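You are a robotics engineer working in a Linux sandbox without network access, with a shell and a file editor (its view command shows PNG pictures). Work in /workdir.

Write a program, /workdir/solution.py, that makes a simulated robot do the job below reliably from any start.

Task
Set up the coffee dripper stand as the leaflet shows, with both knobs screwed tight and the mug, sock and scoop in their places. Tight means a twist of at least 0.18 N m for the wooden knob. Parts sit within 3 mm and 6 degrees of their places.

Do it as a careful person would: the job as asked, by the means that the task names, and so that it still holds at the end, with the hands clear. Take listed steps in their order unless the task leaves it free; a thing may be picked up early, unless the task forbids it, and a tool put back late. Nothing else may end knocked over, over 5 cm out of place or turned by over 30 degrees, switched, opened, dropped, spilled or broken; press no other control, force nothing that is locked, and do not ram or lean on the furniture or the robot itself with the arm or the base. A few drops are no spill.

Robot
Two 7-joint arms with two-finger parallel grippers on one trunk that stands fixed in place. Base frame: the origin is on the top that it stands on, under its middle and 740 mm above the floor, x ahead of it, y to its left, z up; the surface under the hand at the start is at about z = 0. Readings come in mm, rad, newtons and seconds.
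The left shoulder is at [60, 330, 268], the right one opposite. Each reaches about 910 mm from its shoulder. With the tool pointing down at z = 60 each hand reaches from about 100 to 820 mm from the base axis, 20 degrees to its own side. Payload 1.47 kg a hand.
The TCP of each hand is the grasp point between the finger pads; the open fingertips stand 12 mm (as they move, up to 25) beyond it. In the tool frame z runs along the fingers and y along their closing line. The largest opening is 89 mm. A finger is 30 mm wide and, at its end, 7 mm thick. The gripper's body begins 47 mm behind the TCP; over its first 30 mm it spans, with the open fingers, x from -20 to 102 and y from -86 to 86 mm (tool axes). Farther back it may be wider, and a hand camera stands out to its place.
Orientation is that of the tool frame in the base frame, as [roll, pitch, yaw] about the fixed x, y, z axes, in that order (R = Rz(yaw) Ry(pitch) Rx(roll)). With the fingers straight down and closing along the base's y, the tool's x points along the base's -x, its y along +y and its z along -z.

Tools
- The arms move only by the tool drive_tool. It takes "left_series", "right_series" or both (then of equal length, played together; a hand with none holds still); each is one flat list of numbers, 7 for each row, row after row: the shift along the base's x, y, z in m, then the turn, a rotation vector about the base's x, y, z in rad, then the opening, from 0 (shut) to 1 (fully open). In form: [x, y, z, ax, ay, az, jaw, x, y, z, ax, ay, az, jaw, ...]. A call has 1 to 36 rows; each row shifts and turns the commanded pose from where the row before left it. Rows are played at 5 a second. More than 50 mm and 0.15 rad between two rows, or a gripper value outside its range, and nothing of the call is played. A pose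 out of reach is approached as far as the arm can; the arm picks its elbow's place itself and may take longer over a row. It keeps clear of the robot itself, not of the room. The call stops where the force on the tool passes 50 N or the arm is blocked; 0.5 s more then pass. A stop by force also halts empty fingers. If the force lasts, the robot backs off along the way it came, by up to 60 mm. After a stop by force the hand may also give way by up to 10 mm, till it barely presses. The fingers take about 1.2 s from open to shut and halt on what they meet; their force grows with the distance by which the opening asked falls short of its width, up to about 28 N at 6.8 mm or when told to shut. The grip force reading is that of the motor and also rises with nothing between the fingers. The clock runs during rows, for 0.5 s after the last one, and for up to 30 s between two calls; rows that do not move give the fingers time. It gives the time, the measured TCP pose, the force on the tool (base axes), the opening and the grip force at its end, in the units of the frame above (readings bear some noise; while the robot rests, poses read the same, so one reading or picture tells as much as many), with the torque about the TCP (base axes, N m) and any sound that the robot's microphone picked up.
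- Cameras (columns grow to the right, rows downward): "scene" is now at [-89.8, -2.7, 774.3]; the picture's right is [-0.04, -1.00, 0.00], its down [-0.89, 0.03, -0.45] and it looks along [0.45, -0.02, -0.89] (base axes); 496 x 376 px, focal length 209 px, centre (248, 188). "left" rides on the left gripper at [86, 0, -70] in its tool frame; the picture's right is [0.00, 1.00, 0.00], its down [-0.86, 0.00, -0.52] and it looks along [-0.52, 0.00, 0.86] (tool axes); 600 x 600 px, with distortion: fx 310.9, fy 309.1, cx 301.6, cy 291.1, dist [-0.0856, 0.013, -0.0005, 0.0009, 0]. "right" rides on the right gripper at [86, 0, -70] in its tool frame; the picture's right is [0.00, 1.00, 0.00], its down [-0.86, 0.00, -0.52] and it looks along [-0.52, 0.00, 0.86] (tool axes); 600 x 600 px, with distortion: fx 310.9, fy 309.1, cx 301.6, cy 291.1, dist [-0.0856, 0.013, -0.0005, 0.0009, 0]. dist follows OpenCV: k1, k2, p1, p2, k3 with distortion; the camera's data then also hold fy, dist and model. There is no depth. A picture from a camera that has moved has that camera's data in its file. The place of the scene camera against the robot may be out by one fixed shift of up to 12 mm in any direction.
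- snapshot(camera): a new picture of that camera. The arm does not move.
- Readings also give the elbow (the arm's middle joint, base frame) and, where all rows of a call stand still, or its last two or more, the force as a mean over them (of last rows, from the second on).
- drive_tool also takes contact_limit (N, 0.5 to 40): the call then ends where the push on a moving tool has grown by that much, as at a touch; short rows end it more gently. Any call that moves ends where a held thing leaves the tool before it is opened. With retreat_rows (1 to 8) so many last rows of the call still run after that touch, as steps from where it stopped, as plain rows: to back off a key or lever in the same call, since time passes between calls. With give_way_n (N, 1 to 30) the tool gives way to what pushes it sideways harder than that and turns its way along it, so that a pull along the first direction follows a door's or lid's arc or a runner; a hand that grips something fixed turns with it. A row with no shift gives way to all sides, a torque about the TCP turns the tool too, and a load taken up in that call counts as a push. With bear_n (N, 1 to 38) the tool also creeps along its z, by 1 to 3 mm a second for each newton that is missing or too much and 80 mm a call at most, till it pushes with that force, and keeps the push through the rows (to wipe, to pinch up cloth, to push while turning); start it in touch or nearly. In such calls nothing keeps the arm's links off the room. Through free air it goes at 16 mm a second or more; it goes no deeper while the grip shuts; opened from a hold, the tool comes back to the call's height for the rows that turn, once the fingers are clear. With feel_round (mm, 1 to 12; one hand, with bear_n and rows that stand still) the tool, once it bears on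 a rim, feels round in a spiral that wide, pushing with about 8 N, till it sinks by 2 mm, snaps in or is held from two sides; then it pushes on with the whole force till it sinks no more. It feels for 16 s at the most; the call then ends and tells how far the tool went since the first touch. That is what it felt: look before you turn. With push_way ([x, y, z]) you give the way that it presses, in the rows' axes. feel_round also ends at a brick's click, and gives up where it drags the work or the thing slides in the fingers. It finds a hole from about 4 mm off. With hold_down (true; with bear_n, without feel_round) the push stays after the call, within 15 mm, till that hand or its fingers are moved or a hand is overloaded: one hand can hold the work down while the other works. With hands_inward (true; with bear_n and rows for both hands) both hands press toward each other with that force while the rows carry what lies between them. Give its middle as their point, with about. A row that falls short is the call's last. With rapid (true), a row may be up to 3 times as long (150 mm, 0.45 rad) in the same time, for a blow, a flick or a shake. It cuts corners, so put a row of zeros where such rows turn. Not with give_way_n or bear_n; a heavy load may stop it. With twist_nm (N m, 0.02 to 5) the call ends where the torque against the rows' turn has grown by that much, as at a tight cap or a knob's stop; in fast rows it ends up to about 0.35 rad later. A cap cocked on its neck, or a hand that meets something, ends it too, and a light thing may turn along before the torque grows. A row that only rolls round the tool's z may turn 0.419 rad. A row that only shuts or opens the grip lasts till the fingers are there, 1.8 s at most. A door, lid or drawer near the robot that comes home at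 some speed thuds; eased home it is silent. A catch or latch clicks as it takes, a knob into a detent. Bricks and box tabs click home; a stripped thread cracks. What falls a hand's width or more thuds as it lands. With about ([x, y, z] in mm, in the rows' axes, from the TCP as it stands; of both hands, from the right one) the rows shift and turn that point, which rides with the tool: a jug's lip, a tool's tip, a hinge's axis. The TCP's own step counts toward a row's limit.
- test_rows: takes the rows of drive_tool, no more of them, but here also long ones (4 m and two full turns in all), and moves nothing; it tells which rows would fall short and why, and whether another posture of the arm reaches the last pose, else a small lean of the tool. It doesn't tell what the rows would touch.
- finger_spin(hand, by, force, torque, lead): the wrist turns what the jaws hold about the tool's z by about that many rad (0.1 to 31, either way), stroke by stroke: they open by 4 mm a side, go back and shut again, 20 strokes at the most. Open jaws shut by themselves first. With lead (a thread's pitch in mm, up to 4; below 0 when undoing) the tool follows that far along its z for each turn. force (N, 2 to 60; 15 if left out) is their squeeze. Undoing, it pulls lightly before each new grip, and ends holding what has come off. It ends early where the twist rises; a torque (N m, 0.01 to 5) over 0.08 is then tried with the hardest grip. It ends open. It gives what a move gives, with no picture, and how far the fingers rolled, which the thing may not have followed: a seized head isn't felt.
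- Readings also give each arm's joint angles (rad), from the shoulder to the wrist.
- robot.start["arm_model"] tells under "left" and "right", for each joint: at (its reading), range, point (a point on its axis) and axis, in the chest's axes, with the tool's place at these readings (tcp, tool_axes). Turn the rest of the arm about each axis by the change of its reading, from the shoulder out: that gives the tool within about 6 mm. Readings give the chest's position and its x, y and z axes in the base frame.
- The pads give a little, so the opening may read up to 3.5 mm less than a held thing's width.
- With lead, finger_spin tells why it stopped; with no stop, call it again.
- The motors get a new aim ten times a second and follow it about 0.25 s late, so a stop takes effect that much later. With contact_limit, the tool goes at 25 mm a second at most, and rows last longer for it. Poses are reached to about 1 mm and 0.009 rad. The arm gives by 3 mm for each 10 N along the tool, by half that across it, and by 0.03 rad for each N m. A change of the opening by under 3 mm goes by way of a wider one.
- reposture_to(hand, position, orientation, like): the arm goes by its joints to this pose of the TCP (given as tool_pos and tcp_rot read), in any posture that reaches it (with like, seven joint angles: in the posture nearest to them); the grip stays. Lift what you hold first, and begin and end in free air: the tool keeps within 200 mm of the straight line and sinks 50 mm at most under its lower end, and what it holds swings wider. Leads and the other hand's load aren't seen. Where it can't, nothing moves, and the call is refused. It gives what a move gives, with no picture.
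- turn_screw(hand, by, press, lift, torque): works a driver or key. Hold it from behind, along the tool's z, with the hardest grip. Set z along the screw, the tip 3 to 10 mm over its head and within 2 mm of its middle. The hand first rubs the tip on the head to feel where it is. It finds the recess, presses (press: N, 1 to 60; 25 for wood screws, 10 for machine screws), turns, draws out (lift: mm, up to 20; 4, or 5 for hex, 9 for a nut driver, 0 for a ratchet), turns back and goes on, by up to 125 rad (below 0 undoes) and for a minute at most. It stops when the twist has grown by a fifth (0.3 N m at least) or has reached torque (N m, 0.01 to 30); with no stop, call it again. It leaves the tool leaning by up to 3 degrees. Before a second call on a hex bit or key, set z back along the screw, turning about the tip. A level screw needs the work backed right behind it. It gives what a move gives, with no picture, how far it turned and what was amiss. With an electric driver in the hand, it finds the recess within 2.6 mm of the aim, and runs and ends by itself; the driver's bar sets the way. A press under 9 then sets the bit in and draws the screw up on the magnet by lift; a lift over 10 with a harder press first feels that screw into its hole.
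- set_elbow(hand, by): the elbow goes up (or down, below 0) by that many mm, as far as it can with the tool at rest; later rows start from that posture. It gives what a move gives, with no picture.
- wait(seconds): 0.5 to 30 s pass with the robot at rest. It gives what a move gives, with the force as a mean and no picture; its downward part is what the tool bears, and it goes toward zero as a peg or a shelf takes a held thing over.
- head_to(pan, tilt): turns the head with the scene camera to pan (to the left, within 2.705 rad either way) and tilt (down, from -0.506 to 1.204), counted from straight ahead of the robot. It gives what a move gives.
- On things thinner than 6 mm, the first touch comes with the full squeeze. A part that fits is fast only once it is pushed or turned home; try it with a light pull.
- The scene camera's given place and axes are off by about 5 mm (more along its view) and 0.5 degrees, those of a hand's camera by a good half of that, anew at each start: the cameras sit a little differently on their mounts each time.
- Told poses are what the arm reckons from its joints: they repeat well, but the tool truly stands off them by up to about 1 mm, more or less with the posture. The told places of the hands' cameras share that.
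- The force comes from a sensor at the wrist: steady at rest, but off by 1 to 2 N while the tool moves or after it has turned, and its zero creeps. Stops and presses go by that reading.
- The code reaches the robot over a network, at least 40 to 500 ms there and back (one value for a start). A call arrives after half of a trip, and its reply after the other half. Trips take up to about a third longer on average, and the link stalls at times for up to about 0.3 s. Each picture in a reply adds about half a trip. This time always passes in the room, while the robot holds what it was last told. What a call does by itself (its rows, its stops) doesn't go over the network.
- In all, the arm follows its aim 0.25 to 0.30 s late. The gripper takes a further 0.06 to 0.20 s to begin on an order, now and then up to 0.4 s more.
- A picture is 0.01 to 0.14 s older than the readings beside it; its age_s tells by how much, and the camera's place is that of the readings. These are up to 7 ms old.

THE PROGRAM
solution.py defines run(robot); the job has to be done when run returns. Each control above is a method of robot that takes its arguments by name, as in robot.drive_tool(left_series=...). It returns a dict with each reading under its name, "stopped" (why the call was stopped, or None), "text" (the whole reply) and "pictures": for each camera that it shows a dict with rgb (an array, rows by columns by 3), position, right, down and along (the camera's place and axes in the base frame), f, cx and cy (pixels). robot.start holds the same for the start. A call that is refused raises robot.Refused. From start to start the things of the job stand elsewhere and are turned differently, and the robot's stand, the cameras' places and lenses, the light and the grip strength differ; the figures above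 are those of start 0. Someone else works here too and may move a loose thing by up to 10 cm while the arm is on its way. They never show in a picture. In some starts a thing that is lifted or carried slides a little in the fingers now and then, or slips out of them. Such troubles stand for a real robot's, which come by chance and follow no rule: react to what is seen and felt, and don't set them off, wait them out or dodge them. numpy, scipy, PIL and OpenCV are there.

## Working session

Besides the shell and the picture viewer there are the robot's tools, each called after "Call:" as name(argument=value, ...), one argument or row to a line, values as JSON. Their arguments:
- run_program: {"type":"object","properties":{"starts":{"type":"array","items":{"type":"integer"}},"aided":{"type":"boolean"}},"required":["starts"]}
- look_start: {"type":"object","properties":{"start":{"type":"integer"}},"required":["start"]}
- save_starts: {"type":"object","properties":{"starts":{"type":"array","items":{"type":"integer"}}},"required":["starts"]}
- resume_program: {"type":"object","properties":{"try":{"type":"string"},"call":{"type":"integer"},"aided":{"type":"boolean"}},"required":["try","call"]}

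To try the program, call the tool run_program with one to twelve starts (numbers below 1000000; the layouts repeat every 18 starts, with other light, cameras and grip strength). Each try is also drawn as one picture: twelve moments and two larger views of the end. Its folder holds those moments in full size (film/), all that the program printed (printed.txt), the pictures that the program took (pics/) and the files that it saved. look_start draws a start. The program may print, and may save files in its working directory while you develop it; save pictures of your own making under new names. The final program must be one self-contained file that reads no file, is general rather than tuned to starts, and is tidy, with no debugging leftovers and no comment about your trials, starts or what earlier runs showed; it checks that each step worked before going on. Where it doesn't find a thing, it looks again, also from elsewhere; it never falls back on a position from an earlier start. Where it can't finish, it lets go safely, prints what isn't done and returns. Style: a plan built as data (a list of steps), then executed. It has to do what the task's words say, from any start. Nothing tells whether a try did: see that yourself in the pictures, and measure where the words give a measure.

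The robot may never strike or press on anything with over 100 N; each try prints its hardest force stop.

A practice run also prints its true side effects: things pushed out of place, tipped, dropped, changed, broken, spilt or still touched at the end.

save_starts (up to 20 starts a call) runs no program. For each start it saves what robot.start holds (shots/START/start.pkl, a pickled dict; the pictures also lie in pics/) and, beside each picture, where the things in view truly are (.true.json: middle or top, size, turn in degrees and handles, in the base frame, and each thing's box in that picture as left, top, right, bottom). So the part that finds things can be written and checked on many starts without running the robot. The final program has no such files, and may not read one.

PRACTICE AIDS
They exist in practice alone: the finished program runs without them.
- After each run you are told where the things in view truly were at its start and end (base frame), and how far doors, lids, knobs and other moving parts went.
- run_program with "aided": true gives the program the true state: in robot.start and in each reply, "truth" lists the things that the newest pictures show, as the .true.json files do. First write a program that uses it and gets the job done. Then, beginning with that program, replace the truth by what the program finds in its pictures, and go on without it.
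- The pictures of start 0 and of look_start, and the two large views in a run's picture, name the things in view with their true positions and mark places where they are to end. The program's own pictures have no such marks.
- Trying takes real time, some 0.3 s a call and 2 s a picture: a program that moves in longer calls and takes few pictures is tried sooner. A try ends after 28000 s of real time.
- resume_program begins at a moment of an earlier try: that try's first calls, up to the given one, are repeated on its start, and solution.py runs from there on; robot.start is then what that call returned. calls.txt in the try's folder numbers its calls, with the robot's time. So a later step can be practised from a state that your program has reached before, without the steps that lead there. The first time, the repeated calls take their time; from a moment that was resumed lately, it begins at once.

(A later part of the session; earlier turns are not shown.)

```bash
cd /workdir; wc -l src/*; cat build.py; cat dev/r_full.py; cat dev/mock.py | head -120
```

```text
   228 src/10_geometry.py
   175 src/20_arm.py
   238 src/30_parts.py
   284 src/40_world.py
   233 src/50_body.py
   133 src/60_views.py
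   164 src/62_search.py
   186 src/64_fit.py
   270 src/66_eyes.py
   198 src/70_planner.py
   543 src/80_work.py
  2652 total
import glob,sys
s=''.join(open(f).read() for f in sorted(glob.glob('/workdir/src/*.py')))
open('/workdir/dev/lib.py','w').write(s)
if len(sys.argv)>1 and sys.argv[1]=='final': open('/workdir/solution.py','w').write(s)
elif len(sys.argv)>1 and sys.argv[1]!='lib': open('/workdir/solution.py','w').write(s+'\n\n'+''.join(open(f'/workdir/dev/{a}.py').read() for a in sys.argv[1:]))
TRACE = open('trace.txt', 'w'); WK = []
def tr(*a): print('%4d %4.0f' % (CALLS[0], WK[0].body.readings['clock']), *a, file=TRACE, flush=True)
def spy(cls, name, before=None, after=None):
    old = getattr(cls, name)
    def new(self, *a, **k):
        if before: before(self, *a, **k)
        t = time.process_time()
        try: r = old(self, *a, **k)
        except Trouble as e:
            if name in ('advance', 'calibrate', 'review', 'adjust'): tr('  TROUBLE', e)
            raise
        if after: after(self, r, time.process_time() - t, *a, **k)
        return r
    setattr(cls, name, new)
def stepof(thing): return next((s for s in PLAN if s.part == thing.name), None)
def mis(thing):
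    try: return np.round(WK[0].misfit(stepof(thing)), 1)
    except Exception: return ''
KIND = {'dripper base': BASE, 'dripper post': POST, 'dripper top': TOP, 'enamel mug': MUG, 'cotton coffee sock': SOCK, 'coffee scoop': SCOOP, 'wooden knob': KNOB}
def truth_of(thing):
    items = [t for l in LOG[-3:][::-1] for t in l['truth'] or [] if KIND.get(t['name']) is thing.shape]
    if not items or thing.pose is None: return ''
    t = min(items, key=lambda t: round(norm(np.array(t['centre']) - thing.centre) / 15))
    return 'belief %s %.0f/%.0f true %s %.0f/%.0f' % (thing.centre.round(1), heading(thing.pose[:3, 0]), tilt_of(thing.pose), t['centre'], t['yaw'], t['tilt'])
def sup(s): return '%.2f/%d' % (s.share, s.count)
spy(Worker, '__init__', after=lambda s, r, t, *a: WK.append(s))
spy(Worker, 'advance', before=lambda s, st: tr('==', st.title))
spy(Worker, 'review', before=lambda s: tr('== review'))
spy(Worker, 'next_leg', after=lambda s, r, t, st, th: tr('  leg', th.name, r and (r.hand, r.end.final, round(r.cost, 1)), 'cpu %.0f' % t))
spy(Worker, 'check', after=lambda s, r, t, st, v: tr('  checked', st.part, st in s.done, mis(s.world[st.part])))
spy(Eyes, 'measure_on_stand', after=lambda s, r, t, th, v, *a: tr('   on stand', th.name, len(v), sup(r), mis(th), truth_of(th)))
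spy(Eyes, 'measure_loose', after=lambda s, r, t, th, v, *a: tr('   loose', th.name, len(v), sup(r), truth_of(th)))
spy(Eyes, 'is_still_at', after=lambda s, r, t, th, p, *a: tr('   still', th.name, r, np.round(gap(th.pose, p), 1), truth_of(th)))
spy(Eyes, 'find_again', before=lambda s, th, *a: tr('   FIND AGAIN', th.name))
spy(Hands, 'lower', before=lambda s, st, h, tool, f: AIM.__setitem__(slice(None), [tool]), after=lambda s, r, t, st, h, tool, f: (AIM.clear(), tr('   lower', r, difference(tool, s.world.tool[h])[:3].round(1))))
AIM = []
spy(Body, 'glide', after=lambda s, r, t, h, *p, **f: AIM and f.get('contact_limit') and tr('    touch', r, difference(AIM[0], s.world.tool[h])[:3].round(1)))
spy(Hands, 'has_caught', after=lambda s, r, t, h, w: tr('   CAUGHT', r, w, s.body.readings[h + '_force']))
spy(Body, 'edge_toward', before=lambda s, h, j: tr('   EDGE', h), after=lambda s, r, t, h, j: tr('   edged', r, np.round(gap(s.world.tool[h], tool_pose(h, j)))))
spy(Eyes, 'find_leaflet', after=lambda s, r, t, v: tr('   leaflet', len(v), s.world['leaflet'].pose is not None and (s.world['leaflet'].centre.round(), heading(s.world['leaflet'].pose[:3, 0]).round()), [(t['centre'], t['yaw']) for l in LOG for t in l['truth'] or [] if t['name'] == 'leaflet'][:1]))
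spy(Hands, 'grip', after=lambda s, r, t, th, h, g: th.seat is None and tr('   grip', h, s.world.opening[h], g.width))
spy(Hands, 'adjust', before=lambda s, th, a: tr('   adjust', th.name, np.round(gap(th.pose, a), 1)))
spy(Body, 'roll', after=lambda s, r, t, h, a, p, **f: f and tr('    roll %.0f pace %.0f' % (a, p), f, r, 'o', s.world.opening[h], 'T', s.readings[h + '_torque'][2], 'yaw %.0f' % heading(s.world.tool[h][:3, 0])))
spy(Body, 'travel', after=lambda s, r, t, o: t > 6 and tr('   slow travel', r, 'cpu %.0f' % t))
def verdict():
    """Errors against the true base, from the newest truth."""
    seen = {}
    for l in LOG[-12:]:
        for t in l['truth'] or []: seen[t['name'], round(t['centre'][0] / 40), round(t['centre'][1] / 40)] = t
    bases = [t for t in seen.values() if t['name'] == 'dripper base']
    if not bases: return
    B = on_table(*bases[-1]['centre'][:2], bases[-1]['yaw']); out = []
    for st in PLAN:
        th = WK[0].world[st.part]; c = apply(B @ st.seat, th.shape.centre)
        items = [t for t in seen.values() if KIND.get(t['name']) is th.shape]
        if not items: out.append(st.part + ' ?'); continue
        t = min(items, key=lambda t: norm(t['centre'] - c))
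        out.append('%s %s t%.0f' % (st.part, np.int_(np.round(t['centre'] - c)), t['tilt']) + (' y%.0f' % wrap(t['yaw'] - heading((B @ st.seat)[:3, 0])) if st.askew else ''))
    print('VERDICT', '; '.join(out)); tr('VERDICT', '; '.join(out))
real_run = run
def run(robot):
    try: real_run(robot)
    except Exception: traceback.print_exc()
    print('cpu %.0f pics %d' % (time.process_time(), len(LOG))); verdict(); save_log()
from data import *
import lib,time,sys,os,traceback,warnings; warnings.simplefilter('ignore')
lib.FAILURES=int(os.environ.get('FAILS',4))
TAB=pickle.load(open('/workdir/dev/tables.pkl','rb'))
def setup(lay,run=None,verbose=False):
    r=run or [p for p in PANS if layout(p)==lay][0]; L=load(r)
    w=true_world(TRUTH[lay],TAB[r])
    EXTRA={12:{'leaflet':(-133,404,84)},14:{'leaflet':(-339,182,146)},15:{'leaflet':(-249,14,136),'block':(0,396,135),'knob B':(98,438,0)},5:{'beaker':(-12,-142,0)}}
    for n,p in EXTRA.get(lay,{}).items(): w[n].pose=on_table(*p)
    s=w['sock']
    if tilt_of(s.pose)<10 and w['beaker'].pose is None and s.pose[2,3]>85: w['beaker'].pose=on_table(*s.pose[:2,3])
    if tilt_of(s.pose)>45:
        V=views_of(r,lambda i,l:i in(1,2,5,6)); ev=Evidence(w,V,s); t=[t for t in TRUTH[lay] if NAMES[t['name']] is SOCK][0]
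        P=[raised(p,-apply(p,SOCK.corners)[:,2].min()) for p in true_poses(t)]; s.pose=P[np.argmax(ev.score(np.array(P)))]
    for t in w.located():
        if t.shape is not LEAFLET and not(t.shape is SOCK): t.pose=raised(t.pose,-apply(t.pose,t.shape.corners)[:,2].min())
    if w.table[:3,1]@w['leaflet'].pose[:3,1]<0: w.table=w.table@turn(2,180)
    m=Mock(L[0]['state'],verbose); wk=Worker(m); wk.world=w; wk.body=body=Body(m,w); wk.eyes=eyes=Eyes(body); wk.hands=hs=Hands(body,eyes)
    class V:
        def __init__(s,h): s.eye=(w.tool[h]@CAMERA_IN_TOOL)[:3,3]; s.camera=h; m.pics.append((h,s.eye))
    m.pics=[]; eyes.picture=V; eyes.is_gone=lambda t,v:False
    lib.fit=lambda w,v,s,*a,**k:{t:Support(1,100) for t in s}
    lib.best_fit=lambda *a,**k:Support(1,100)
    og=hs.grip
    def grip(t,h,g): m.width[h]=g.width; m.held=t; og(t,h,g)
    hs.grip=grip; so=body.set_opening
    def set_opening(h,o):
        if o>0: m.width[h]=0
        so(h,o)
    body.set_opening=set_opening
    def lower(step,h,tool,f): body.glide(h,raised(tool,6 if step.twist else 0)); return True
    hs.lower=lower; ro=body.roll
    def roll(h,a,p,**f):
        if f and m.held.seat[2,3]-TOP_LEVEL<0.01: return True
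        return ro(h,a,p,**f)
    body.roll=roll
    m.legs=[]; ca=hs.pick; ts=hs.adjust; sd=hs.screw_down
    hs.pick=lambda t,leg:(m.legs.append(leg.hand[0]),ca(t,leg))
    hs.adjust=lambda t,a:(m.legs.append('(%.0f %.0f)'%gap(t.pose,a)),ts(t,a))
    hs.screw_down=lambda *a:(m.legs.append('s'),sd(*a))
    m.ims=[]
    if os.environ.get('DBG'):
        def init(self,*a):
            Exception.__init__(self,*a)
            if len(m.ims)<int(os.environ['DBG']):
                sys.stderr.write(str(a)+' '+' > '.join(f.name for f in traceback.extract_stack()[1:-1])+'\n'); c=w['base'].centre; m.ims+=[draw(w,c+(0,0,1300),c,400,400),draw(w,c+(900,-300,600),c,400,400)]
                pickle.dump((w,m.q),open(f'/tmp/fail{lay}.pkl','wb'))
        Trouble.__init__=init
    return w,m,body,eyes,wk
if __name__=='__main__':
    import io,contextlib; IM=[]
    for lay in map(int,sys.argv[1:]):
        w,m,body,eyes,wk=setup(lay); t0=time.time(); out=[]
        missing=[t.name for t in w.things if t.pose is None]
        try:
            eyes.calibrate(); t=time.time(); wk.make_room(); out.append(f"base:{''.join(m.legs)}{wk.elbow_room(w['base'].pose)}/{time.time()-t:.0f}s")
            for _,steps in itertools.groupby(PLAN,key=lambda s:s.stage):
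                t=time.time(); steps=[s for s in steps if w[s.part].pose is not None]
                for st in wk.easiest_order(steps):
                    b=io.StringIO(); n=len(m.hops); m.legs.clear()
                    try:
                        with contextlib.redirect_stdout(b): wk.carry_out(st)
                    finally:
                        tr=[l.split(': ',1)[1] for l in b.getvalue().split('\n') if l.startswith(st.title)]
                        out.append(f"{st.part}:{''.join(m.legs)}/{len(m.hops)-n}h/{time.time()-t:.0f}s"+(str(len(tr))+str(sorted(set(tr))) if tr else '')); t=time.time()
            if not missing: wk.review()
            wk.stand_back()
        except (Trouble,AssertionError) as e: out.append('FAIL '+str(e)+' '+'>'.join(f.name for f in traceback.extract_tb(e.__traceback__)))
        print(lay,missing or '',' '.join(out),'| sim %.0f cpu %.0f'%(m.clock,time.time()-t0),flush=True); IM+=m.ims
    if IM: tile(IM,4)
```

```bash
cd /workdir; python3 build.py final; cat src/80_work.py
```

```text
# ---------------------------------------------------------------------------------------------------------- the job

@dataclass(eq=False)
class Step:
    """One step of the leaflet. Steps of the same stage may be taken in either order.

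    seat is the part's pose in the base's frame, depth how far it goes into or over its supports, and play how wide a
    mark that is to hit. When it is lowered, and pushed with `press` N if it sticks, it has to land less than `lands` mm
    above its seat. It is then screwed down to a `twist` of so many N m. If it has a front, it may be put in up to
    `askew` degrees off and be turned in its seat.
    """
    stage: int
    title: str
    part: str
    seat: np.ndarray
    depth: float
    supports: tuple = ()
    play: float = 1.2
    lands: float = 2.5
    press: float = 0.0
    twist: float = 0.0
    askew: int = 0


POST_FOOT = BASE_HEIGHT - TENON
TOP_LEVEL = POST_FOOT + SHOULDER_HEIGHT + TOP_HEIGHT
STUD_LEFT = STUD_TIP - SHOULDER_HEIGHT - TOP_HEIGHT

PLAN = [
    Step(1, "mug into the recess", "mug", shift(0, POST_Y, 18) @ turn(2, 241), 4, play=2.4, askew=60),
    Step(2, "left post into its socket", "post A", shift(-POST_X, POST_Y, POST_FOOT), TENON, press=15),
    Step(2, "right post into its socket", "post B", shift(POST_X, POST_Y, POST_FOOT), TENON, press=15),
    Step(3, "top over the studs", "top", shift(0, POST_Y, TOP_LEVEL - TOP_HEIGHT), STUD_LEFT + TOP_HEIGHT,
         supports=("post A", "post B")),
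    Step(4, "left knob screwed tight", "knob A", shift(-POST_X, POST_Y, TOP_LEVEL), STUD_LEFT, supports=("post A",),
         lands=7.2, twist=0.18),
    Step(4, "right knob screwed tight", "knob B", shift(POST_X, POST_Y, TOP_LEVEL), STUD_LEFT, supports=("post B",),
         lands=7.2, twist=0.18),
    Step(5, "sock into the top", "sock", shift(0, POST_Y, TOP_LEVEL), 80, supports=("top",), play=2.4, lands=4, askew=45),
    Step(6, "scoop into its hole", "scoop", shift(*SCOOP_HOLE, 6), 16, play=1.6, lands=5, press=8, askew=180),
]
SEATS = {step.part: step.seat for step in PLAN}

ROUNDS, FAILURES = 40, 14
LIGHTLY = 1.5
FINE_ANGLE, ALLOWED_ANGLE = 3.0, 5.5
ENOUGH_SIDES = 5
PITCH, SNUG, SPARE_TWIST = 1.0, 0.1, 0.12
FULL_STROKE, SHORT_STROKE = -200.0, -60.0
QUICK, GENTLE = 16.0, 1.7


def nudges(spacing):
    """Small sideways offsets on a honeycomb, from its middle outward."""
    points = [spacing * (a * direction(0) + b * direction(60))[:2] for a in range(-2, 3) for b in range(-2, 3)]
    return sorted((point for point in points if norm(point) < min(2.1 * spacing, 3.3)), key=norm)


def clear_of_table(tool, opening):
    """A pose of the tool, raised as far as it takes to keep the fingers off the table."""
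    balls = finger_balls(opening)
    return raised(tool, max((balls[:, 3] - apply(tool, balls[:, :3])[:, 2]).max(), 0))


class Hands:
    """Takes hold of things, puts them down and turns them. Keeps a list of tool poses at which that went wrong."""

    def __init__(self, body, eyes):
        self.body, self.eyes, self.world = body, eyes, body.world
        self.shunned = []

    def planner(self, thing):
        return Planner(self.world, thing, self.shunned)

    @contextmanager
    def trying(self, hand, tool):
        try:
            yield
        except Trouble:
            self.shunned.append((hand, tool))
            raise

    def take_stance(self, thing, hand, grasp, place, stroke=()):
        """Brings a hand before a place, or over it if it is loaded, with the other arm clear of all that follows."""
        planner = self.planner(thing)
        place.lift = planner.free_lift(place.pose) if thing.seat is None else LIFTS[0]
        if not thing.holder:
            self.body.set_opening(hand, min(self.body.jaw[hand] * FULL_OPENING, grasp.opening))
        for stance in itertools.islice(planner.stances(hand, grasp, place), 3):
            needed = [stance.backed, stance.lifted, stance.gripping, *planner.free_way(hand, grasp, stance, stroke)]
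            with suppress(Blocked):
                self.body.reach(hand, stance.lifted if thing.holder else stance.backed, needed)
                self.world.booked[hand] = needed
                return
        raise Blocked(f"the {hand} arm cannot get there with the {thing.name}")

    @contextmanager
    def fingers_round(self, thing, hand, grasp, stroke=()):
        """Brings the open fingers round a thing, if it is still there; unless they end holding it, they draw back."""
        body, planned = self.body, thing.pose
        with self.trying(hand, planned @ grasp.pose):
            self.take_stance(thing, hand, grasp, Place(planned), stroke)
        body.set_opening(hand, grasp.opening)
        if not self.eyes.is_still_at(thing, planned, hand, 8):
            raise Trouble(f"the {thing.name} is not where it was")
        planned, tool = thing.pose, clear_of_table(thing.pose @ grasp.pose, grasp.opening)
        body.glide(hand, tool @ shift(z=-40))
        body.settle(hand, tool @ shift(z=-40), 0.8)
        try:
            if body.glide(hand, tool, contact_limit=TOUCH):
                body.glide(hand, self.world.tool[hand] @ shift(z=-1.5))
            if thing.seat is None and not self.eyes.is_still_at(thing, planned, hand, 5):
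                raise Trouble(f"the {thing.name} is not where it was")
            with self.trying(hand, tool):
                if gap(self.world.tool[hand], tool)[0] > 4.5:
                    raise Trouble(f"the fingers met something on their way to the {thing.name}")
                yield
        finally:
            if not thing.holder:
                self.let_go(hand, grasp)

    def grip(self, thing, hand, grasp):
        self.body.set_opening(hand, 0)
        if abs(self.world.opening[hand] - grasp.width) > 4.5:
            raise Trouble(f"the fingers did not close on the {thing.name} as they should")

    def let_go(self, hand, grasp):
        load = self.world.load_of(hand)
        if load:
            load.holder = None
        self.body.set_opening(hand, grasp.opening)
        self.body.glide(hand, self.world.tool[hand] @ shift(z=-APPROACH), step=10)
        self.world.booked[hand] = []

    def pick(self, thing, leg):
        """Grips a thing and lifts it; if it does not come up as it should, it is put straight back."""
        world, hand = self.world, leg.hand
        with self.fingers_round(thing, hand, leg.grasp):
            self.grip(thing, hand, leg.grasp)
            gripping, in_tool = world.tool[hand], inverse(world.tool[hand]) @ thing.pose
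            thing.holder, thing.width = hand, world.opening[hand]
            thing.in_tool = shift(y=-apply(in_tool, leg.grasp.pose[:3, 3])[1]) @ in_tool
        try:
            with self.trying(hand, gripping):
                for lift in sorted({LIFTS[0], leg.start.lift}):
                    self.body.glide(hand, raised(gripping, lift), step=10)
        except Trouble:
            if thing.holder:
                self.land(thing, leg.grasp)
            raise

    def bring_over(self, thing, leg, stroke=()):
        self.take_stance(thing, leg.hand, replace(leg.grasp, pose=inverse(thing.in_tool)), leg.end, stroke)

    def land(self, thing, grasp):
        """Lowers a held thing straight down until it touches, and lets go of it."""
        hand, height = thing.holder, apply(thing.pose, thing.shape.corners)[:, 2].min()
        rest = raised(thing.pose, -height)
        self.body.glide(hand, raised(self.world.tool[hand], -height - 15), step=4, contact_limit=TOUCH)
        thing.holder, thing.pose = None, rest
        self.let_go(hand, grasp)

    def set_down(self, thing, leg):
        """Lays a held thing on a free spot of the table."""
        with self.trying(leg.hand, leg.end.pose @ inverse(thing.in_tool)):
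            self.bring_over(thing, leg)
        self.land(thing, leg.grasp)

    def put_away(self, thing):
        """Gets a thing out of the hand: onto a free spot, however it is held, or else straight down."""
        planner = self.planner(thing)
        for height in (0, 12, 25) if thing.width else (50, 25):
            leg = planner.first_leg([Place(raised(place.pose, height), final=True) for place in planner.resting_places()])
            with suppress(Trouble):
                if leg and thing.holder:
                    return self.set_down(thing, leg)
        if thing.holder:
            self.land(thing, planner.grasps[0])

    def lower(self, step, hand, tool, looks_in):
        """Lowers a held part until it is felt and seen to be in, trying a little to each side if it stands on a rim."""
        body = self.body

        def height():
            return self.world.tool[hand][2, 3] - tool[2, 3]

        for nudge in nudges(step.play):
            start = shift(*nudge, step.depth + 4) @ tool
            body.glide(hand, start)
            body.settle(hand, start)
            weight = body.weigh(hand) if step.twist else 0.0
            if not body.glide(hand, raised(start, -step.depth - 9), step=LIGHTLY, contact_limit=TOUCH):
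                return False
            if step.press and height() < step.depth - 0.5:
                body.play(hand, [np.zeros(6)] * 6, bear_n=step.press, push_way=[0, 0, -1])
            landed = height() < step.lands
            if landed and looks_in() or step.twist and self.has_caught(hand, weight):
                return True
            if landed:
                return False
            body.glide(hand, start, step=8)
        return False

    def has_caught(self, hand, weight):
        """Whether a knob has caught its thread: lifted a little, it then carries its post, and is lowered again."""
        self.body.glide(hand, raised(self.world.tool[hand], 4))
        if self.body.weigh(hand) < weight + 0.75:
            return False
        self.body.glide(hand, raised(self.world.tool[hand], -9), step=LIGHTLY, contact_limit=2 * TOUCH)
        return True

    def free_tools(self, thing, hand, grasp, stroke):
        """The tool's poses for as much of a thing's stroke as the arm is free to make from where it is."""
        tools = [pose @ inverse(thing.pose) @ self.world.tool[hand] for pose in stroke]
        mover = Mover(self.world, hand, grasp.opening, thing, seating=True)
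        return tools[:len(mover.free_way(self.world.joints[hand], tools))]

    def adjust(self, thing, target):
        """Without lifting a thing, shifts it to a pose and turns it toward that pose as far as one stroke gets."""
        before = thing.pose
        angle = heading((inverse(target) @ before)[:3, 0])
        stroke = shifting(before, target @ turn(2, angle)) + turning(target @ turn(2, angle), -angle)
        hand, grasp = self.planner(thing).turning_key(stroke)
        with self.fingers_round(thing, hand, grasp, stroke):
            self.grip(thing, hand, grasp)
            in_tool = inverse(self.world.tool[hand]) @ thing.pose
            tools = self.free_tools(thing, hand, grasp, [thing.pose @ inverse(before) @ pose for pose in stroke])
            jammed = self.body.glide(hand, *tools, step=6, contact_limit=JAMMED)
            self.world.put(thing, self.world.tool[hand] @ in_tool)
            if jammed or len(tools) < 2:
                raise Trouble(f"the {thing.name} cannot be moved that way")

    def screw_down(self, step, thing):
        """Turns a knob stroke by stroke until it is snug, then tightens it to well over the twist that is asked."""
        body, world, spare = self.body, self.world, SPARE_TWIST
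        hand, grasp = self.planner(thing).turning_key(turning(thing.pose, FULL_STROKE))

        def stroke(most, pace, twist):
            """Grips, turns, lets loose and goes back; tells whether the knob resisted with that twist."""
            poses, start = turning(thing.pose, most), heading(world.tool[hand][:3, 0])
            arc, unloaded = most * len(self.free_tools(thing, hand, grasp, poses)) / len(poses), body.twist(hand)
            if arc > -30:
                raise Trouble(f"the {hand} arm has no room to turn the {thing.name}")
            self.grip(thing, hand, grasp)
            resisted = body.roll(hand, arc, pace, twist_nm=twist + max(unloaded - body.twist(hand), 0))
            turned = wrap(heading(world.tool[hand][:3, 0]) - start - arc / 2) + arc / 2
            body.set_opening(hand, grasp.opening)
            world.put(thing, raised(thing.pose, max(PITCH * turned / 360, step.seat[2, 3] - thing.seat[2, 3])))
            body.roll(hand, -turned, QUICK)
            body.settle(hand, thing.pose @ grasp.pose, 0.8)
            return resisted

        with self.fingers_round(thing, hand, grasp, turning(thing.pose, FULL_STROKE)):
            for _ in range(40):
                if stroke(FULL_STROKE, QUICK, SNUG):
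                    if stroke(SHORT_STROKE, GENTLE, step.twist + spare):
                        return
                    spare = max(0.7 * spare, 0.02)
            raise Trouble(f"the {thing.name} does not get tight")


class Worker:
    """Carries out the steps of the plan and keeps count of those that are done."""

    def __init__(self, robot):
        self.world = World()
        self.body = Body(robot, self.world)
        self.eyes = Eyes(self.body)
        self.hands = Hands(self.body, self.eyes)
        self.done, self.tight = set(), set()
        self.tolerance = dict.fromkeys(PLAN, FINE_ANGLE)

    def persist(self, title, action):
        """Repeats an action, whatever went wrong in it, until it says that nothing is left to do."""
        failures = 0
        for _ in range(ROUNDS):
            self.world.booked = {hand: [] for hand in HANDS}
            try:
                if action():
                    return
            except Lost:
                raise
            except Trouble as trouble:
                print(f"{title}: {trouble}")
                failures += 1
                if failures == FAILURES:
                    break
                if isinstance(trouble, Blocked):
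                    self.world.booked = {hand: [] for hand in HANDS}
                    self.body.spread_out()
        raise Trouble(f"{title}: out of attempts")

    def get_bearings(self):
        self.eyes.survey(self.eyes.find_room(), [thing for thing in self.world.things if thing.shape is not LEAFLET])
        self.persist("measuring the base", self.eyes.calibrate)

    def elbow_room(self, base_pose):
        """From how many sides a hand could get at the last part, with the base in a pose; none if a knob is cramped."""
        with self.world.supposing():
            for step in PLAN:
                self.world[step.part].seat = step.seat
            self.world.put(self.world["base"], base_pose)
            if not all(Planner(self.world, self.world[step.part]).can_turn(-120) for step in PLAN if step.twist):
                return 0
            return Planner(self.world, self.world[PLAN[-1].part]).open_sides()

    def roomier_place(self, base):
        """A pose to slide the base to, if the hands would be too cramped where it lies."""
        best, most = None, self.elbow_room(base.pose) + 1
        for pose in self.hands.planner(base).slide_ends()[:120] if most < ENOUGH_SIDES else ():
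            sides = self.elbow_room(pose)
            if sides > most:
                best, most = pose, sides
            if most > ENOUGH_SIDES:
                break
        return best

    def make_room(self):
        """Slides the base, while it is still empty, to where the hands will get at all of its seats."""
        base = self.world["base"]
        for _ in range(4):
            target = self.roomier_place(base)
            if target is None:
                break
            with suppress(Trouble):
                self.hands.adjust(base, target)
            self.persist("looking at the base", lambda: self.eyes.inspect(base))

    def goal(self, step):
        """Where the part belongs: its seat on the base, following its supports as they truly stand."""
        base = self.world["base"].pose
        if not step.supports:
            return base @ step.seat
        if any(self.world[name].seat is None for name in step.supports):
            raise Lost(f"what is to carry the {step.part} is no longer in its place")
        due = np.array([(*SEATS[name][:2, 3], TOP_LEVEL) for name in step.supports])
        true = np.array([apply(self.world[name].seat @ inverse(SEATS[name]), point) for name, point in zip(step.supports, due)])
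        return base @ shift(*(true - due).mean(0)[:2]) @ step.seat @ turn(2, heading(true[-1] - true[0]))

    def misfit(self, step):
        """How a part stands off its goal: sideways and upward in mm, tilted and turned in degrees."""
        off = inverse(self.goal(step)) @ self.world[step.part].pose
        return norm(off[:2, 3]), off[2, 3], tilt_of(off), heading(off[:3, 0])

    def sits(self, step):
        sideways, upward, tilt, _ = self.misfit(step)
        return sideways < 4.5 and upward < step.lands + 0.7 and tilt < 7.5

    def stands_true(self, step):
        """Whether a part that can lean or turn in its seat is upright and faces the right way."""
        _, _, tilt, yaw = self.misfit(step)
        return not step.askew or max(1.4 * tilt, abs(yaw)) <= self.tolerance[step]

    def settled(self, step):
        """The pose that a part has in its seat, given how far it is turned and, if it screws, how high it stands."""
        _, upward, _, yaw = self.misfit(step)
        yaw = yaw if step.askew or step.twist else 90 * round(yaw / 90)
        return self.goal(step) @ shift(z=np.clip(upward, 0, step.lands) * bool(step.twist)) @ turn(2, yaw)

    def square_up(self):
        """Sets right the record of any part of the frame that was last measured further off than its seat allows."""
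        for step in PLAN:
            if self.world[step.part] in self.world.frame():
                sideways, _, tilt, _ = self.misfit(step)
                if sideways > 2.5 or tilt > 2:
                    self.world.put(self.world[step.part], self.settled(step))

    def next_leg(self, step, thing):
        """The first carry on the best way of a thing to the seat of a step, or None."""
        goal, planner = self.goal(step), self.hands.planner(thing)
        twins = [turn(2, yaw) for yaw in range(0, 360, 30)] if thing.shape.spins else thing.shape.twins
        places = [Place(goal @ twin, final=True) for twin in twins]
        places += [Place(goal @ turn(2, yaw), True, LEG_COST + abs(yaw) / 60)
                   for yaw in range(-step.askew, step.askew + 1, 15) if yaw]
        leg = planner.first_leg(places)
        if leg is None or leg.cost > 3.5 * LEG_COST:
            leg = planner.first_leg(places + planner.resting_places())
        return leg

    def easiest_order(self, steps):
        """Orders the steps of a stage, and shares out its like parts, so that the arms have the least trouble."""
        parts, options = [self.world[step.part] for step in steps], []
        if len(steps) < 2 or any(part.seat is not None for part in parts):
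            return steps
        for part in parts:
            self.persist(f"looking at the {part.name}", lambda: self.eyes.inspect(part))
        for order, shares in itertools.product(itertools.permutations(steps), itertools.permutations(parts)):
            cost = 0.0
            with self.world.supposing():
                for step, part in zip(order, shares):
                    leg = self.next_leg(step, part)
                    cost += leg.cost if leg else 100
                    part.pose = self.goal(step)
            options.append((cost, order, shares))
        _, order, shares = min(options, key=lambda option: option[0])
        for step, part in zip(order, shares):
            part.name = step.part
        return order

    def carry_out(self, step):
        if step not in self.done:
            self.persist(step.title, lambda: self.advance(step))

    def advance(self, step):
        """Does the next thing that a step needs, and tells whether the step is done by that."""
        thing = self.world[step.part]
        self.square_up()
        try:
            if thing.seat is None:
                self.carry(step, thing)
            elif step.twist and thing not in self.tight:
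                self.hands.screw_down(step, thing)
                self.tight.add(thing)
            elif not self.stands_true(step):
                if abs(self.misfit(step)[3]) < 10:
                    self.tolerance[step] = min(self.tolerance[step] + 0.7, ALLOWED_ANGLE)
                self.hands.adjust(thing, self.goal(step))
        finally:
            if thing.seat is not None and thing.pose is not None:
                self.check(step, [] if step.askew else [self.eyes.picture(hand) for hand in HANDS])
        return step in self.done

    def carry(self, step, thing):
        if thing.holder and not thing.width:
            self.hands.put_away(thing)
        if not thing.holder:
            self.eyes.inspect(thing)
        leg = self.next_leg(step, thing)
        if leg is None:
            if thing.holder:
                self.hands.put_away(thing)
            raise Trouble(f"no way was found to carry the {thing.name}")
        if not thing.holder:
            self.hands.pick(thing, leg)
        if leg.end.final:
            self.fit_in(step, thing, leg)
        else:
            self.hands.set_down(thing, leg)

    def fit_in(self, step, thing, leg):
        """Measures a held part over its seat and puts it in; it is let go only once it is felt and seen to sit."""
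        world, body, eyes, hands, hand = self.world, self.body, self.eyes, self.hands, leg.hand
        twin = inverse(self.goal(step)) @ leg.end.pose
        with hands.trying(hand, leg.end.pose @ inverse(thing.in_tool)):
            hands.bring_over(thing, leg, turning(leg.end.pose, SHORT_STROKE) if step.twist else ())
            if not eyes.measure_load(thing, apply(self.goal(step), (0, 0, step.depth * (thing.shape is not SOCK)))):
                thing.width = None
                raise Trouble(f"the {thing.name} cannot be made out in the hand")
        tool = self.goal(step) @ twin @ inverse(thing.in_tool)
        distance, angle = gap(world.tool[hand], raised(tool, leg.end.lift))
        if distance > 8 or angle > 6:
            raise Trouble(f"the {thing.name} has shifted in the fingers")
        body.glide(hand, raised(tool, leg.end.lift))
        try:
            with hands.trying(hand, tool):
                if not hands.lower(step, hand, tool, lambda: eyes.sees_load(thing) and self.sits(step)):
                    raise Trouble(f"the {thing.name} did not go in")
        except Trouble:
            body.glide(hand, raised(world.tool[hand], tool[2, 3] + leg.end.lift - world.tool[hand][2, 3]), step=8)
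            raise
        if step.twist:
            tools = hands.free_tools(thing, hand, leg.grasp, turning(thing.pose, SHORT_STROKE))
            body.glide(hand, *[raised(pose, -0.07 * count) for count, pose in enumerate(tools)], twist_nm=SNUG)
        thing.seat = inverse(world["base"].pose) @ thing.pose
        hands.let_go(hand, leg.grasp)

    def measure_seated(self, step, views):
        """Measures the stand and a part in it; a part with a front is tried in all the ways that it might face."""
        thing = self.world[step.part]
        self.eyes.measure_frame(views)
        yaws = [6, -6, *range(15, 360, 30)] if step.askew else []
        return self.eyes.measure_on_stand(thing, views, [thing.pose @ turn(2, yaw) for yaw in yaws])

    def check(self, step, views):
        """Judges a seated part by some views, and by closer ones if there is any doubt, and records the verdict."""
        world, eyes, thing = self.world, self.eyes, self.world[step.part]
        self.done.discard(step)
        world.put(thing, self.settled(step))
        expected, support = thing.seat, self.measure_seated(step, views) if views else Support(0, 0)
        if not (support.confirms and self.sits(step) and self.stands_true(step)) or (
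                thing in self.tight and self.misfit(step)[1] > 1.5):
            world.put(thing, world["base"].pose @ expected)
            views = eyes.look_round(landmarks_of(thing), FROM_ABOVE if step.askew else FROM_THE_SIDE, [thing], 2)
            support = self.measure_seated(step, views or [eyes.picture(hand) for hand in HANDS])
        if support.denies and eyes.is_gone(thing, views):
            self.tight.discard(thing)
            eyes.find_again(thing, views)
            raise Trouble(f"the {thing.name} did not stay in its place")
        if support.confirms and not self.sits(step) and not step.twist:
            thing.seat = None
            raise Trouble(f"the {thing.name} does not sit well")
        _, upward, tilt, _ = self.misfit(step)
        if upward > 2:
            self.tight.discard(thing)
        if self.stands_true(step) and (thing in self.tight or not step.twist):
            self.done.add(step)
            self.tolerance[step] = ALLOWED_ANGLE
        if tilt < FINE_ANGLE / 1.4 or not step.askew:
            world.put(thing, self.settled(step))

    def review(self):
        """Looks the whole stand over from several sides; tells whether every step still holds."""
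        parts = [self.world[step.part] for step in PLAN]
        views = self.eyes.look_round(np.concatenate([landmarks_of(part)[:4] for part in parts]), FROM_AFAR, parts, 3)
        for step in PLAN:
            try:
                self.check(step, views)
            except Trouble as trouble:
                print(f"{step.title}: {trouble}")
        return len(self.done) == len(PLAN)

    def stand_back(self):
        """Puts down whatever is held and draws both arms away from the stand."""
        self.world.booked = {hand: [] for hand in HANDS}
        for thing in self.world.things:
            with suppress(Trouble):
                if thing.holder:
                    self.hands.put_away(thing)
        base = self.world["base"]
        for hand in HANDS if base.pose is not None else ():
            with suppress(Trouble):
                self.body.park(hand, lambda joints: -min(norm(tool_pose(hand, joints)[:2, 3] - base.centre[:2]), 350) / 100)


def run(robot):
    worker = Worker(robot)
    try:
        worker.get_bearings()
        worker.make_room()
        for _ in range(3):
            for _, steps in itertools.groupby(PLAN, key=lambda step: step.stage):
                for step in worker.easiest_order(list(steps)):
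                    worker.carry_out(step)
            if worker.review():
                break
    except Trouble as trouble:
        print(f"Giving up: {trouble}")
    finally:
        worker.stand_back()
    undone = [step.title for step in PLAN if step not in worker.done]
    print("Not done: " + "; ".join(undone) if undone else "The dripper stand is set up.")
```

```bash
cd /workdir; cat src/50_body.py src/70_planner.py
```

```text
# ------------------------------------------------------------------------------------------------- moving the robot

TOUCH, JAMMED = 4.0, 12.0


@dataclass(eq=False)
class Trip:
    """A posture that an arm might go to, what it costs without and with the way there, and that way once it is known."""
    hand: str
    goal: np.ndarray
    cost: float
    total: float
    path: list = None
    winding: bool = False


class Body:
    """Drives the robot and keeps the world's record of the arms up to date."""

    def __init__(self, robot, world):
        self.robot, self.world = robot, world
        self.readings = {}
        self.jaw = {hand: 1.0 for hand in HANDS}
        self.note(robot.start)

    def note(self, reply):
        self.readings.update(reply)
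        for hand in HANDS:
            rotation = Rotation.from_euler("xyz", self.readings[hand + "_tcp_rot"]).as_matrix()
            self.world.tool[hand] = make_pose(self.readings[hand + "_tool_pos"], rotation)
            self.world.joints[hand] = np.array(self.readings[hand + "_joint angles"])
            self.world.opening[hand] = self.readings[hand + "_opening"]
            load = self.world.load_of(hand)
            if load:
                load.pose = self.world.tool[hand] @ load.in_tool

    def call(self, control, **arguments):
        try:
            reply = getattr(self.robot, control)(**arguments)
        except self.robot.Refused as refusal:
            raise Refusal(f"{control} was refused: {refusal}") from None
        self.note(reply)
        for hand in HANDS:
            load = self.world.load_of(hand)
            if load and self.world.opening[hand] < 5:
                self.world.drop(load)
                raise Trouble(f"the {load.name} slipped out of the fingers")
            if load and load.width and abs(self.world.opening[hand] - load.width) > 1.6:
                load.width = None
                raise Trouble(f"the {load.name} turned over in the fingers")
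        return reply

    def mover(self, hand, **options):
        load = self.world.load_of(hand)
        return Mover(self.world, hand, self.world.opening[hand], load, load and load.in_tool, **options)

    def play(self, hand, steps, **feel):
        """Plays rows of shifts (mm) and turns; tells whether they were stopped by what the hand was to feel for."""
        for first in range(0, len(steps), 36):
            rows = [np.r_[step[:3] / 1000, step[3:], self.jaw[hand]] for step in steps[first:first + 36]]
            stopped = self.call("drive_tool", **{hand + "_series": np.ravel(rows).tolist()}, **feel)["stopped"]
            if stopped and not feel:
                raise Trouble(f"the {hand} hand was stopped: {stopped}")
            if stopped:
                return True
        return False

    def glide(self, hand, *poses, step=16.0, **feel):
        """Moves the tool on straight lines through the poses."""
        steps = []
        for start, end in zip((self.world.tool[hand], *poses), poses):
            change = difference(start, end)
            count = int(max(norm(change[:3]) / step, norm(change[3:]) / 0.1)) + 1
            steps += [change / count] * count
        return self.play(hand, steps, **feel)

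    def roll(self, hand, angle, pace, **feel):
        """Rolls a tool that points straight down."""
        count = int(abs(angle) / pace) + 1
        return self.play(hand, [np.r_[np.zeros(5), np.radians(angle) / count]] * count, **feel)

    def twist(self, hand):
        """The torque on the tool about the vertical."""
        return self.readings[hand + "_torque"][2]

    def weigh(self, hand):
        """What the tool bears at rest, in N."""
        return -self.call("wait", seconds=1)[hand + "_force"][2]

    def settle(self, hand, pose, tolerance=0.5):
        """Takes out what is left of the tool's distance from a pose that it has nearly reached."""
        for _ in range(4):
            distance, angle = gap(self.world.tool[hand], pose)
            if distance < tolerance and angle < tolerance:
                return
            self.play(hand, [difference(self.world.tool[hand], pose), np.zeros(6), np.zeros(6)])

    def set_opening(self, hand, opening):
        jaw = float(np.clip(opening / FULL_OPENING, 0, 1))
        if jaw != self.jaw[hand]:
            self.jaw[hand] = jaw
            self.play(hand, [np.zeros(6)] * 2)

    def route(self, hand, goal, winding=True):
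        """A path to a posture, or None. If it can be done, a load is kept over the table, in case it should fall."""
        world, start = self.world, self.world.joints[hand]
        if world.load_of(hand):
            ends = world.inside_table(np.array([world.tool[hand], tool_pose(hand, goal)])[:, :3, 3])
            path = self.mover(hand, slack=TRAVEL_SLACK, fence=min(ends.min() - 5, 70)).route(start, goal, winding)
            if path or not winding:
                return path
        return self.mover(hand, slack=TRAVEL_SLACK).route(start, goal, winding)

    def travel(self, options):
        """Goes through free air to the cheapest of some (cost, hand, posture), the way counted in; gives the hand."""
        queue = [Trip(hand, goal, cost, cost + length([self.world.joints[hand], goal])) for cost, hand, goal in options]
        failures = 0
        while queue:
            trip = min(queue, key=lambda trip: trip.total)
            if trip.path:
                if self.follow_path(trip.hand, trip.path):
                    return trip.hand
                queue, failures = [replace(other, path=None) for other in queue if other is not trip], failures + 1
            else:
                trip.path = self.route(trip.hand, trip.goal, trip.winding)
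                if trip.path:
                    trip.total = trip.cost + length(trip.path)
                elif not trip.winding:
                    trip.total, trip.winding = trip.total + 1.2, True
                else:
                    queue, failures = [other for other in queue if other is not trip], failures + 1
            if failures >= 6:
                queue = [other for other in queue if other.path]
        raise Blocked("there is no free way for the arm")

    def follow_path(self, hand, path):
        """Follows a path of postures, finding a new one where the arm strays from it; tells whether it arrived."""
        goal = path[-1]
        for _ in range(4):
            try:
                all(self.hop(hand, joints) for joints in waypoints(hand, path))
            except Refusal:
                break
            if max(gap(self.world.tool[hand], tool_pose(hand, goal))) < 10:
                return True
            path = self.route(hand, goal)
            if path is None:
                break
        return False

    def make_way(self, hand, needed, wanted=50.0):
        """Takes an idle arm away from the postures that the other arm is going to need."""
        busy = self.world.swept(OTHER[hand], needed)

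        def distance(joints):
            gaps = ball_gaps(self.world.arm_balls(hand, joints), busy)
            return min(gaps[:UPPER_COUNT].min() * 1.5, gaps[UPPER_COUNT:].min(), 170)

        now = distance(self.world.joints[hand])
        if now < wanted:
            self.park(hand, lambda joints: np.inf if distance(joints) <= now else
                      max(wanted - distance(joints), 0) / 15 - distance(joints) / 80)

    def park(self, hand, cost):
        """Draws an arm in, to the folded posture that costs least, if it can get there."""
        parked = folded_postures(np.clip(self.world.joints[hand][6], -2, 2))
        parked = parked[self.mover(hand, slack=1.5 * TRAVEL_SLACK).arm_room(parked) >= 0]
        options = [(cost(joints), hand, joints) for joints in parked]
        with suppress(Blocked):
            self.travel([option for option in options if np.isfinite(option[0])])

    def spread_out(self):
        """Draws the arms in, each to its own side."""
        for hand in (*HANDS, *HANDS[:1]):
            with suppress(Trouble):
                self.park(hand, lambda joints: SIDE[hand] * tool_pose(hand, joints)[1, 3] / 200)

    def reach(self, hand, goal, needed):
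        """Brings an arm to a posture; the other arm makes way for that, and for the postures that are needed next."""
        way = list(np.linspace(self.world.joints[hand], goal, 6))
        self.make_way(OTHER[hand], needed + way[2:])
        try:
            self.travel([(0, hand, goal)])
        except Blocked:
            self.make_way(OTHER[hand], needed + way, wanted=150)
            self.travel([(0, hand, goal)])
        self.make_way(OTHER[hand], needed, wanted=25)
        if ball_gaps(self.world.arm_balls(OTHER[hand]), self.world.swept(hand, needed)).min() < 10:
            raise Blocked("the arms are in each other's way")

    def hop(self, hand, joints):
        """One straight move of the joints; tells whether the arm took the posture that was asked."""
        pose = tool_pose(hand, joints)
        try:
            stopped = self.call("reposture_to", hand=hand, position=pose[:3, 3].tolist(), like=joints.tolist(),
                                orientation=roll_pitch_yaw(pose))["stopped"]
        except Refusal:
            stopped = self.edge_toward(hand, joints)
        if "left the tool" in str(stopped):
            return False
        if stopped:
            now = self.world.joints[hand]
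            self.world.barred[hand].append(now + (joints - now) * 100 / (np.abs(joints - now) @ JOINT_LEVER + 100))
            raise Trouble(f"the {hand} arm was stopped on its way")
        return np.abs(self.world.joints[hand] - joints).max() < 0.2

    def edge_toward(self, hand, joints):
        """Does by rows the first part of a move that the robot finds too tight as a whole; tells if it was stopped."""
        start = self.world.joints[hand]
        line = np.linspace(start, joints, int(np.abs(joints - start) @ JOINT_LEVER / 70) + 2)
        tools = [tool_pose(hand, posture) for posture in line[1:9]]
        way = follow(hand, start, tools)
        room = () if way is None else self.mover(hand).arm_room(way)
        if way is None or room.min() < min(room[0], 0) - 1:
            raise Refusal(f"the {hand} arm cannot go the way that was planned")
        return self.glide(hand, *tools, step=10, contact_limit=JAMMED)


def waypoints(hand, path):
    """Cuts a path into moves so short that the tool stays near the straight line between their ends."""
    found = []
    for start, end in zip(path, path[1:]):
        for count in range(1, 9):
            line = np.linspace(start, end, 2 * count + 1)
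            tcp = arm_frames(hand, line)[1]["tcp"]
            bulge = norm(tcp[1::2] - (tcp[:-1:2] + tcp[2::2]) / 2, axis=1).max()
            sag = (np.minimum(tcp[:-1:2, 2], tcp[2::2, 2]) - tcp[1::2, 2]).max()
            if bulge < 110 and sag < 25 and np.abs(end - start).max() / count < 2.2:
                break
        found += list(line[2:-1:2]) + [end]
    return found


# ------------------------------------------------------------------------------------- choosing how to carry a thing

LIFTS = (25.0, 45.0, 70.0, 100.0, 130.0, 170.0)
LEG_COST, USUAL_STRAIN, SHUNNED = 3.0, 1.0, 3.0


@dataclass(eq=False)
class Place:
    """A pose in which a thing can be left, and how far it has to rise from there to be free of everything."""
    pose: np.ndarray
    final: bool = False
    cost: float = 0.0
    lift: float = None


@dataclass
class Stance:
    """An arm's postures at a place: drawn back along its fingers, at the grasp, and with the thing lifted."""
    strain: float
    backed: np.ndarray
    gripping: np.ndarray
    lifted: np.ndarray


@dataclass
class Leg:
    """One carry of a thing, by one hand in one grasp, with the cost of the whole way that it begins."""
    hand: str
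    grasp: Grasp
    start: Place
    end: Place
    cost: float


class Planner:
    """Finds the fewest and easiest carries that bring a thing to one of its goals, by way of other places if need be.

    A key is a hand with a grasp. `shunned` lists (hand, tool pose) where something went wrong before.
    """

    def __init__(self, world, thing, shunned=()):
        self.world, self.thing, self.shunned, self.movers = world, thing, shunned, {}
        self.grasps = [grasp for grasp in thing.shape.grasps if self.suits(grasp)]
        if thing.holder:
            width = world.opening[thing.holder]
            self.grasps.insert(0, Grasp(inverse(thing.in_tool), width, min(width + 18, FULL_OPENING)))
        self.keys = list(itertools.product(HANDS, self.grasps))
        self.key_costs = np.array([LEG_COST + grasp.cost for _, grasp in self.keys])

    def suits(self, grasp):
        """Whether the open hand gets round the thing itself."""
        balls = np.r_[finger_balls(grasp.opening), palm_balls(grasp.opening)]
        points = np.array([apply(grasp.pose @ shift(z=-back), balls[:, :3]) for back in (0, 12, 24)])
        return (self.thing.shape.distance(points) - balls[:, 3]).min() > 1

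    def mover(self, hand, opening):
        if (hand, opening) not in self.movers:
            self.movers[hand, opening] = Mover(self.world, hand, opening, self.thing, seating=True, alone=True)
        return self.movers[hand, opening]

    def free_lift(self, pose):
        balls = self.thing.shape.balls
        room = self.mover("left", 0).room(np.array([apply(raised(pose, lift), balls[:, :3]) for lift in LIFTS]), balls[:, 3])
        return next((lift for lift, left in zip(LIFTS, room) if left > 8), LIFTS[1])

    def guesses(self, place):
        """For each key at a place: what it costs the hand to get in there, and a guess at the arm's strain."""
        if place.lift is None:
            place.lift = self.free_lift(place.pose)
        tools, openings = np.array([place.pose @ grasp.pose for grasp in self.grasps]), np.array([g.opening for g in self.grasps])
        cost = np.zeros(len(tools))
        for opening in set(openings):
            rows, mover = openings == opening, self.mover("left", opening)
            room = np.min([mover.hand_room(poses) for poses in (
                tools[rows], tools[rows] @ shift(z=-APPROACH / 2), tools[rows] @ shift(z=-APPROACH),
                raised(tools[rows], place.lift / 2), raised(tools[rows], place.lift))], axis=0)
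            cost[rows] = np.where(room >= 0, 0.8 * (mover.hand_room(raised(tools[rows], 6)) < 5), np.inf)
        costs = {hand: cost + place.cost for hand in HANDS}
        for hand, tool in self.shunned:
            costs[hand] += SHUNNED * (norm(tools[:, :3] - tool[:3], axis=1) @ (100, 0, 100, 1) < 45)
        reach = np.array([norm(tools[:, :3, 3] - 247 * tools[:, :3, 2] - SHOULDER[hand], axis=1) for hand in HANDS])
        strain = np.where((reach > 120) & (reach < 715), USUAL_STRAIN + ((reach - 470) / 300) ** 2, np.inf)
        return np.ravel(list(costs.values())), strain.ravel()

    def stances(self, hand, grasp, place):
        """The ways in which an arm can work at a place, the most comfortable first."""
        tool, mover = place.pose @ grasp.pose, self.mover(hand, grasp.opening)
        candidates, strains = mover.ranked_postures(tool)
        for joints, strain in list(zip(candidates, strains))[:30:6]:
            ends = [mover.straight_way(joints, end) for end in (tool @ shift(z=-APPROACH), raised(tool, place.lift))]
            if all(end is not None for end in ends):
                ends = np.array(ends)
                cramped = np.maximum(12 - mover.arm_room(ends), 0).sum() / 12 + 4 * max(0.3 - limit_margin(ends).min(), 0)
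                yield Stance(strain + cramped, ends[0], joints, ends[1])

    def first_leg(self, places):
        """The first carry of the best way from where the thing is to a final one of the places, or None."""
        places = [Place(self.thing.pose), *places]
        (squeezes, strains), checked = np.swapaxes([self.guesses(place) for place in places], 0, 1), set()
        if self.thing.holder:
            squeezes[0] = 0
            strains[0] = [0 if hand == self.thing.holder and grasp is self.grasps[0] else np.inf for hand, grasp in self.keys]
            checked = {(0, key) for key in range(len(self.keys))}
        for _ in range(1500):
            cost, legs = cheapest_legs(squeezes + strains, self.key_costs, [place.final for place in places])
            if legs is None:
                break
            unchecked = [(row, key) for start, key, end in legs for row in (start, end) if (row, key) not in checked]
            if not unchecked:
                start, key, end = legs[0]
                return Leg(*self.keys[key], places[start], places[end], cost)
            row, key = unchecked[0]
            strains[row, key] = next((stance.strain for stance in self.stances(*self.keys[key], places[row])), np.inf)
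            checked.add((row, key))
        return None

    def free_way(self, hand, grasp, stance, stroke):
        """The postures in which a hand takes the thing along as much of a stroke, a list of poses, as it can."""
        return self.mover(hand, grasp.opening).free_way(stance.gripping, [pose @ grasp.pose for pose in stroke])

    def turning_stances(self):
        """(cost, hand, grasp, stance) for each key that can turn the thing where it is, the likeliest first."""
        place = Place(self.thing.pose, lift=LIFTS[0])
        squeezes, strains = self.guesses(place)
        for key in np.argsort(squeezes + strains + self.key_costs):
            hand, grasp = self.keys[key]
            if grasp.for_turning and np.isfinite(squeezes[key] + strains[key]):
                for stance in itertools.islice(self.stances(hand, grasp, place), 1):
                    yield squeezes[key] + stance.strain + self.key_costs[key], hand, grasp, stance

    def turning_key(self, stroke):
        """The key that takes the thing furthest along a stroke with the least strain."""
        options = [(cost + 2 * len(stroke) / len(way), hand, grasp)
                   for cost, hand, grasp, stance in itertools.islice(self.turning_stances(), 60)
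                   for way in [self.free_way(hand, grasp, stance, stroke)] if way]
        if not options:
            raise Trouble(f"no hand can get at the {self.thing.name} to turn it")
        return min(options, key=lambda option: option[0])[1:]

    def can_turn(self, angle):
        """Whether some hand can turn the thing by an angle in one stroke."""
        stroke = turning(self.thing.pose, angle)
        return any(len(self.free_way(*way, stroke)) == len(stroke) for _, *way in self.turning_stances())

    def open_sides(self):
        """From how many sides a hand can get at the thing to turn it."""
        return len({round(heading(grasp.pose[:3, 2])) for _, _, grasp, _ in self.turning_stances()})

    def slide_ends(self):
        """The poses to which the thing can be shifted over the table and then turned, the nearest first."""
        start, balls, ends = self.thing.pose, self.thing.shape.balls, []

        def room(poses):
            points = np.array([apply(pose, balls[:, :3]) for pose in poses])
            return np.minimum(self.mover("left", 0).room(points, balls[:, 3], floor=False),
                              self.world.inside_table(points).min(1) - 30)

        least = min(room([start])[0] - 0.5, 4)
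        for distance, azimuth in [(0, 0), *itertools.product((35, 70, 110), range(0, 360, 30))]:
            shifted = shift(*distance * direction(azimuth)) @ start
            for angle in range(-125, 126, 25) if room(shifting(start, shifted)).min() >= least else ():
                if room(turning(shifted, angle)).min() >= least:
                    ends.append((distance + abs(angle), shifted @ turn(2, angle)))
        return [pose for _, pose in sorted(ends, key=lambda end: end[0])]

    def resting_places(self):
        """For each way in which the thing can lie and face, the two best free spots of the table."""
        world, shape, places = self.world, self.thing.shape, []
        spots = np.array([(x, y, 0.0) for x in range(-100, 700, 40) for y in range(-450, 600, 40)])
        spots = spots[world.inside_table(spots) > 60]
        awkward = np.max([np.abs(norm(spots - SHOULDER[hand], axis=1) - 560) for hand in HANDS], axis=0)
        for rest, yaw in itertools.product(shape.rests, range(0, 360, 45)):
            pose = turn(2, yaw) @ shift(*-apply(rest, shape.centre)[:2]) @ rest
            points = spots[:, None] + apply(pose, shape.balls[:, :3])
            room = np.minimum(self.mover("left", 0).room(points, shape.balls[:, 3] + 20, floor=False) + 20,
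                              world.inside_table(points).min(1) - 40)
            merit = np.where(room > 18, room - awkward / 8, -np.inf)
            for _ in range(2):
                if np.isfinite(merit.max()):
                    places.append(Place(shift(*spots[merit.argmax()]) @ pose))
                    merit[norm(spots - spots[merit.argmax()], axis=1) < 130] = -np.inf
        return places


def cheapest_legs(costs, key_costs, finals, most=3):
    """The cost and the list of (start row, key, end row) of the cheapest way from row 0 to a final row of the costs."""
    totals = np.r_[0.0, np.full(len(costs) - 1, np.inf)]
    ways, best = [[] for _ in costs], (np.inf, None)
    for _ in range(most):
        picked = totals[:, None] + costs
        starts, placed = picked.argmin(0), picked.min(0) + key_costs + costs
        totals, keys = placed.min(1), placed.argmin(1)
        totals[0] = np.inf
        ways = [ways[starts[key]] + [(starts[key], key, row)] for row, key in enumerate(keys)]
        best = min([best] + [(totals[row], ways[row]) for row in np.flatnonzero(finals)], key=lambda entry: entry[0])
    return best
```

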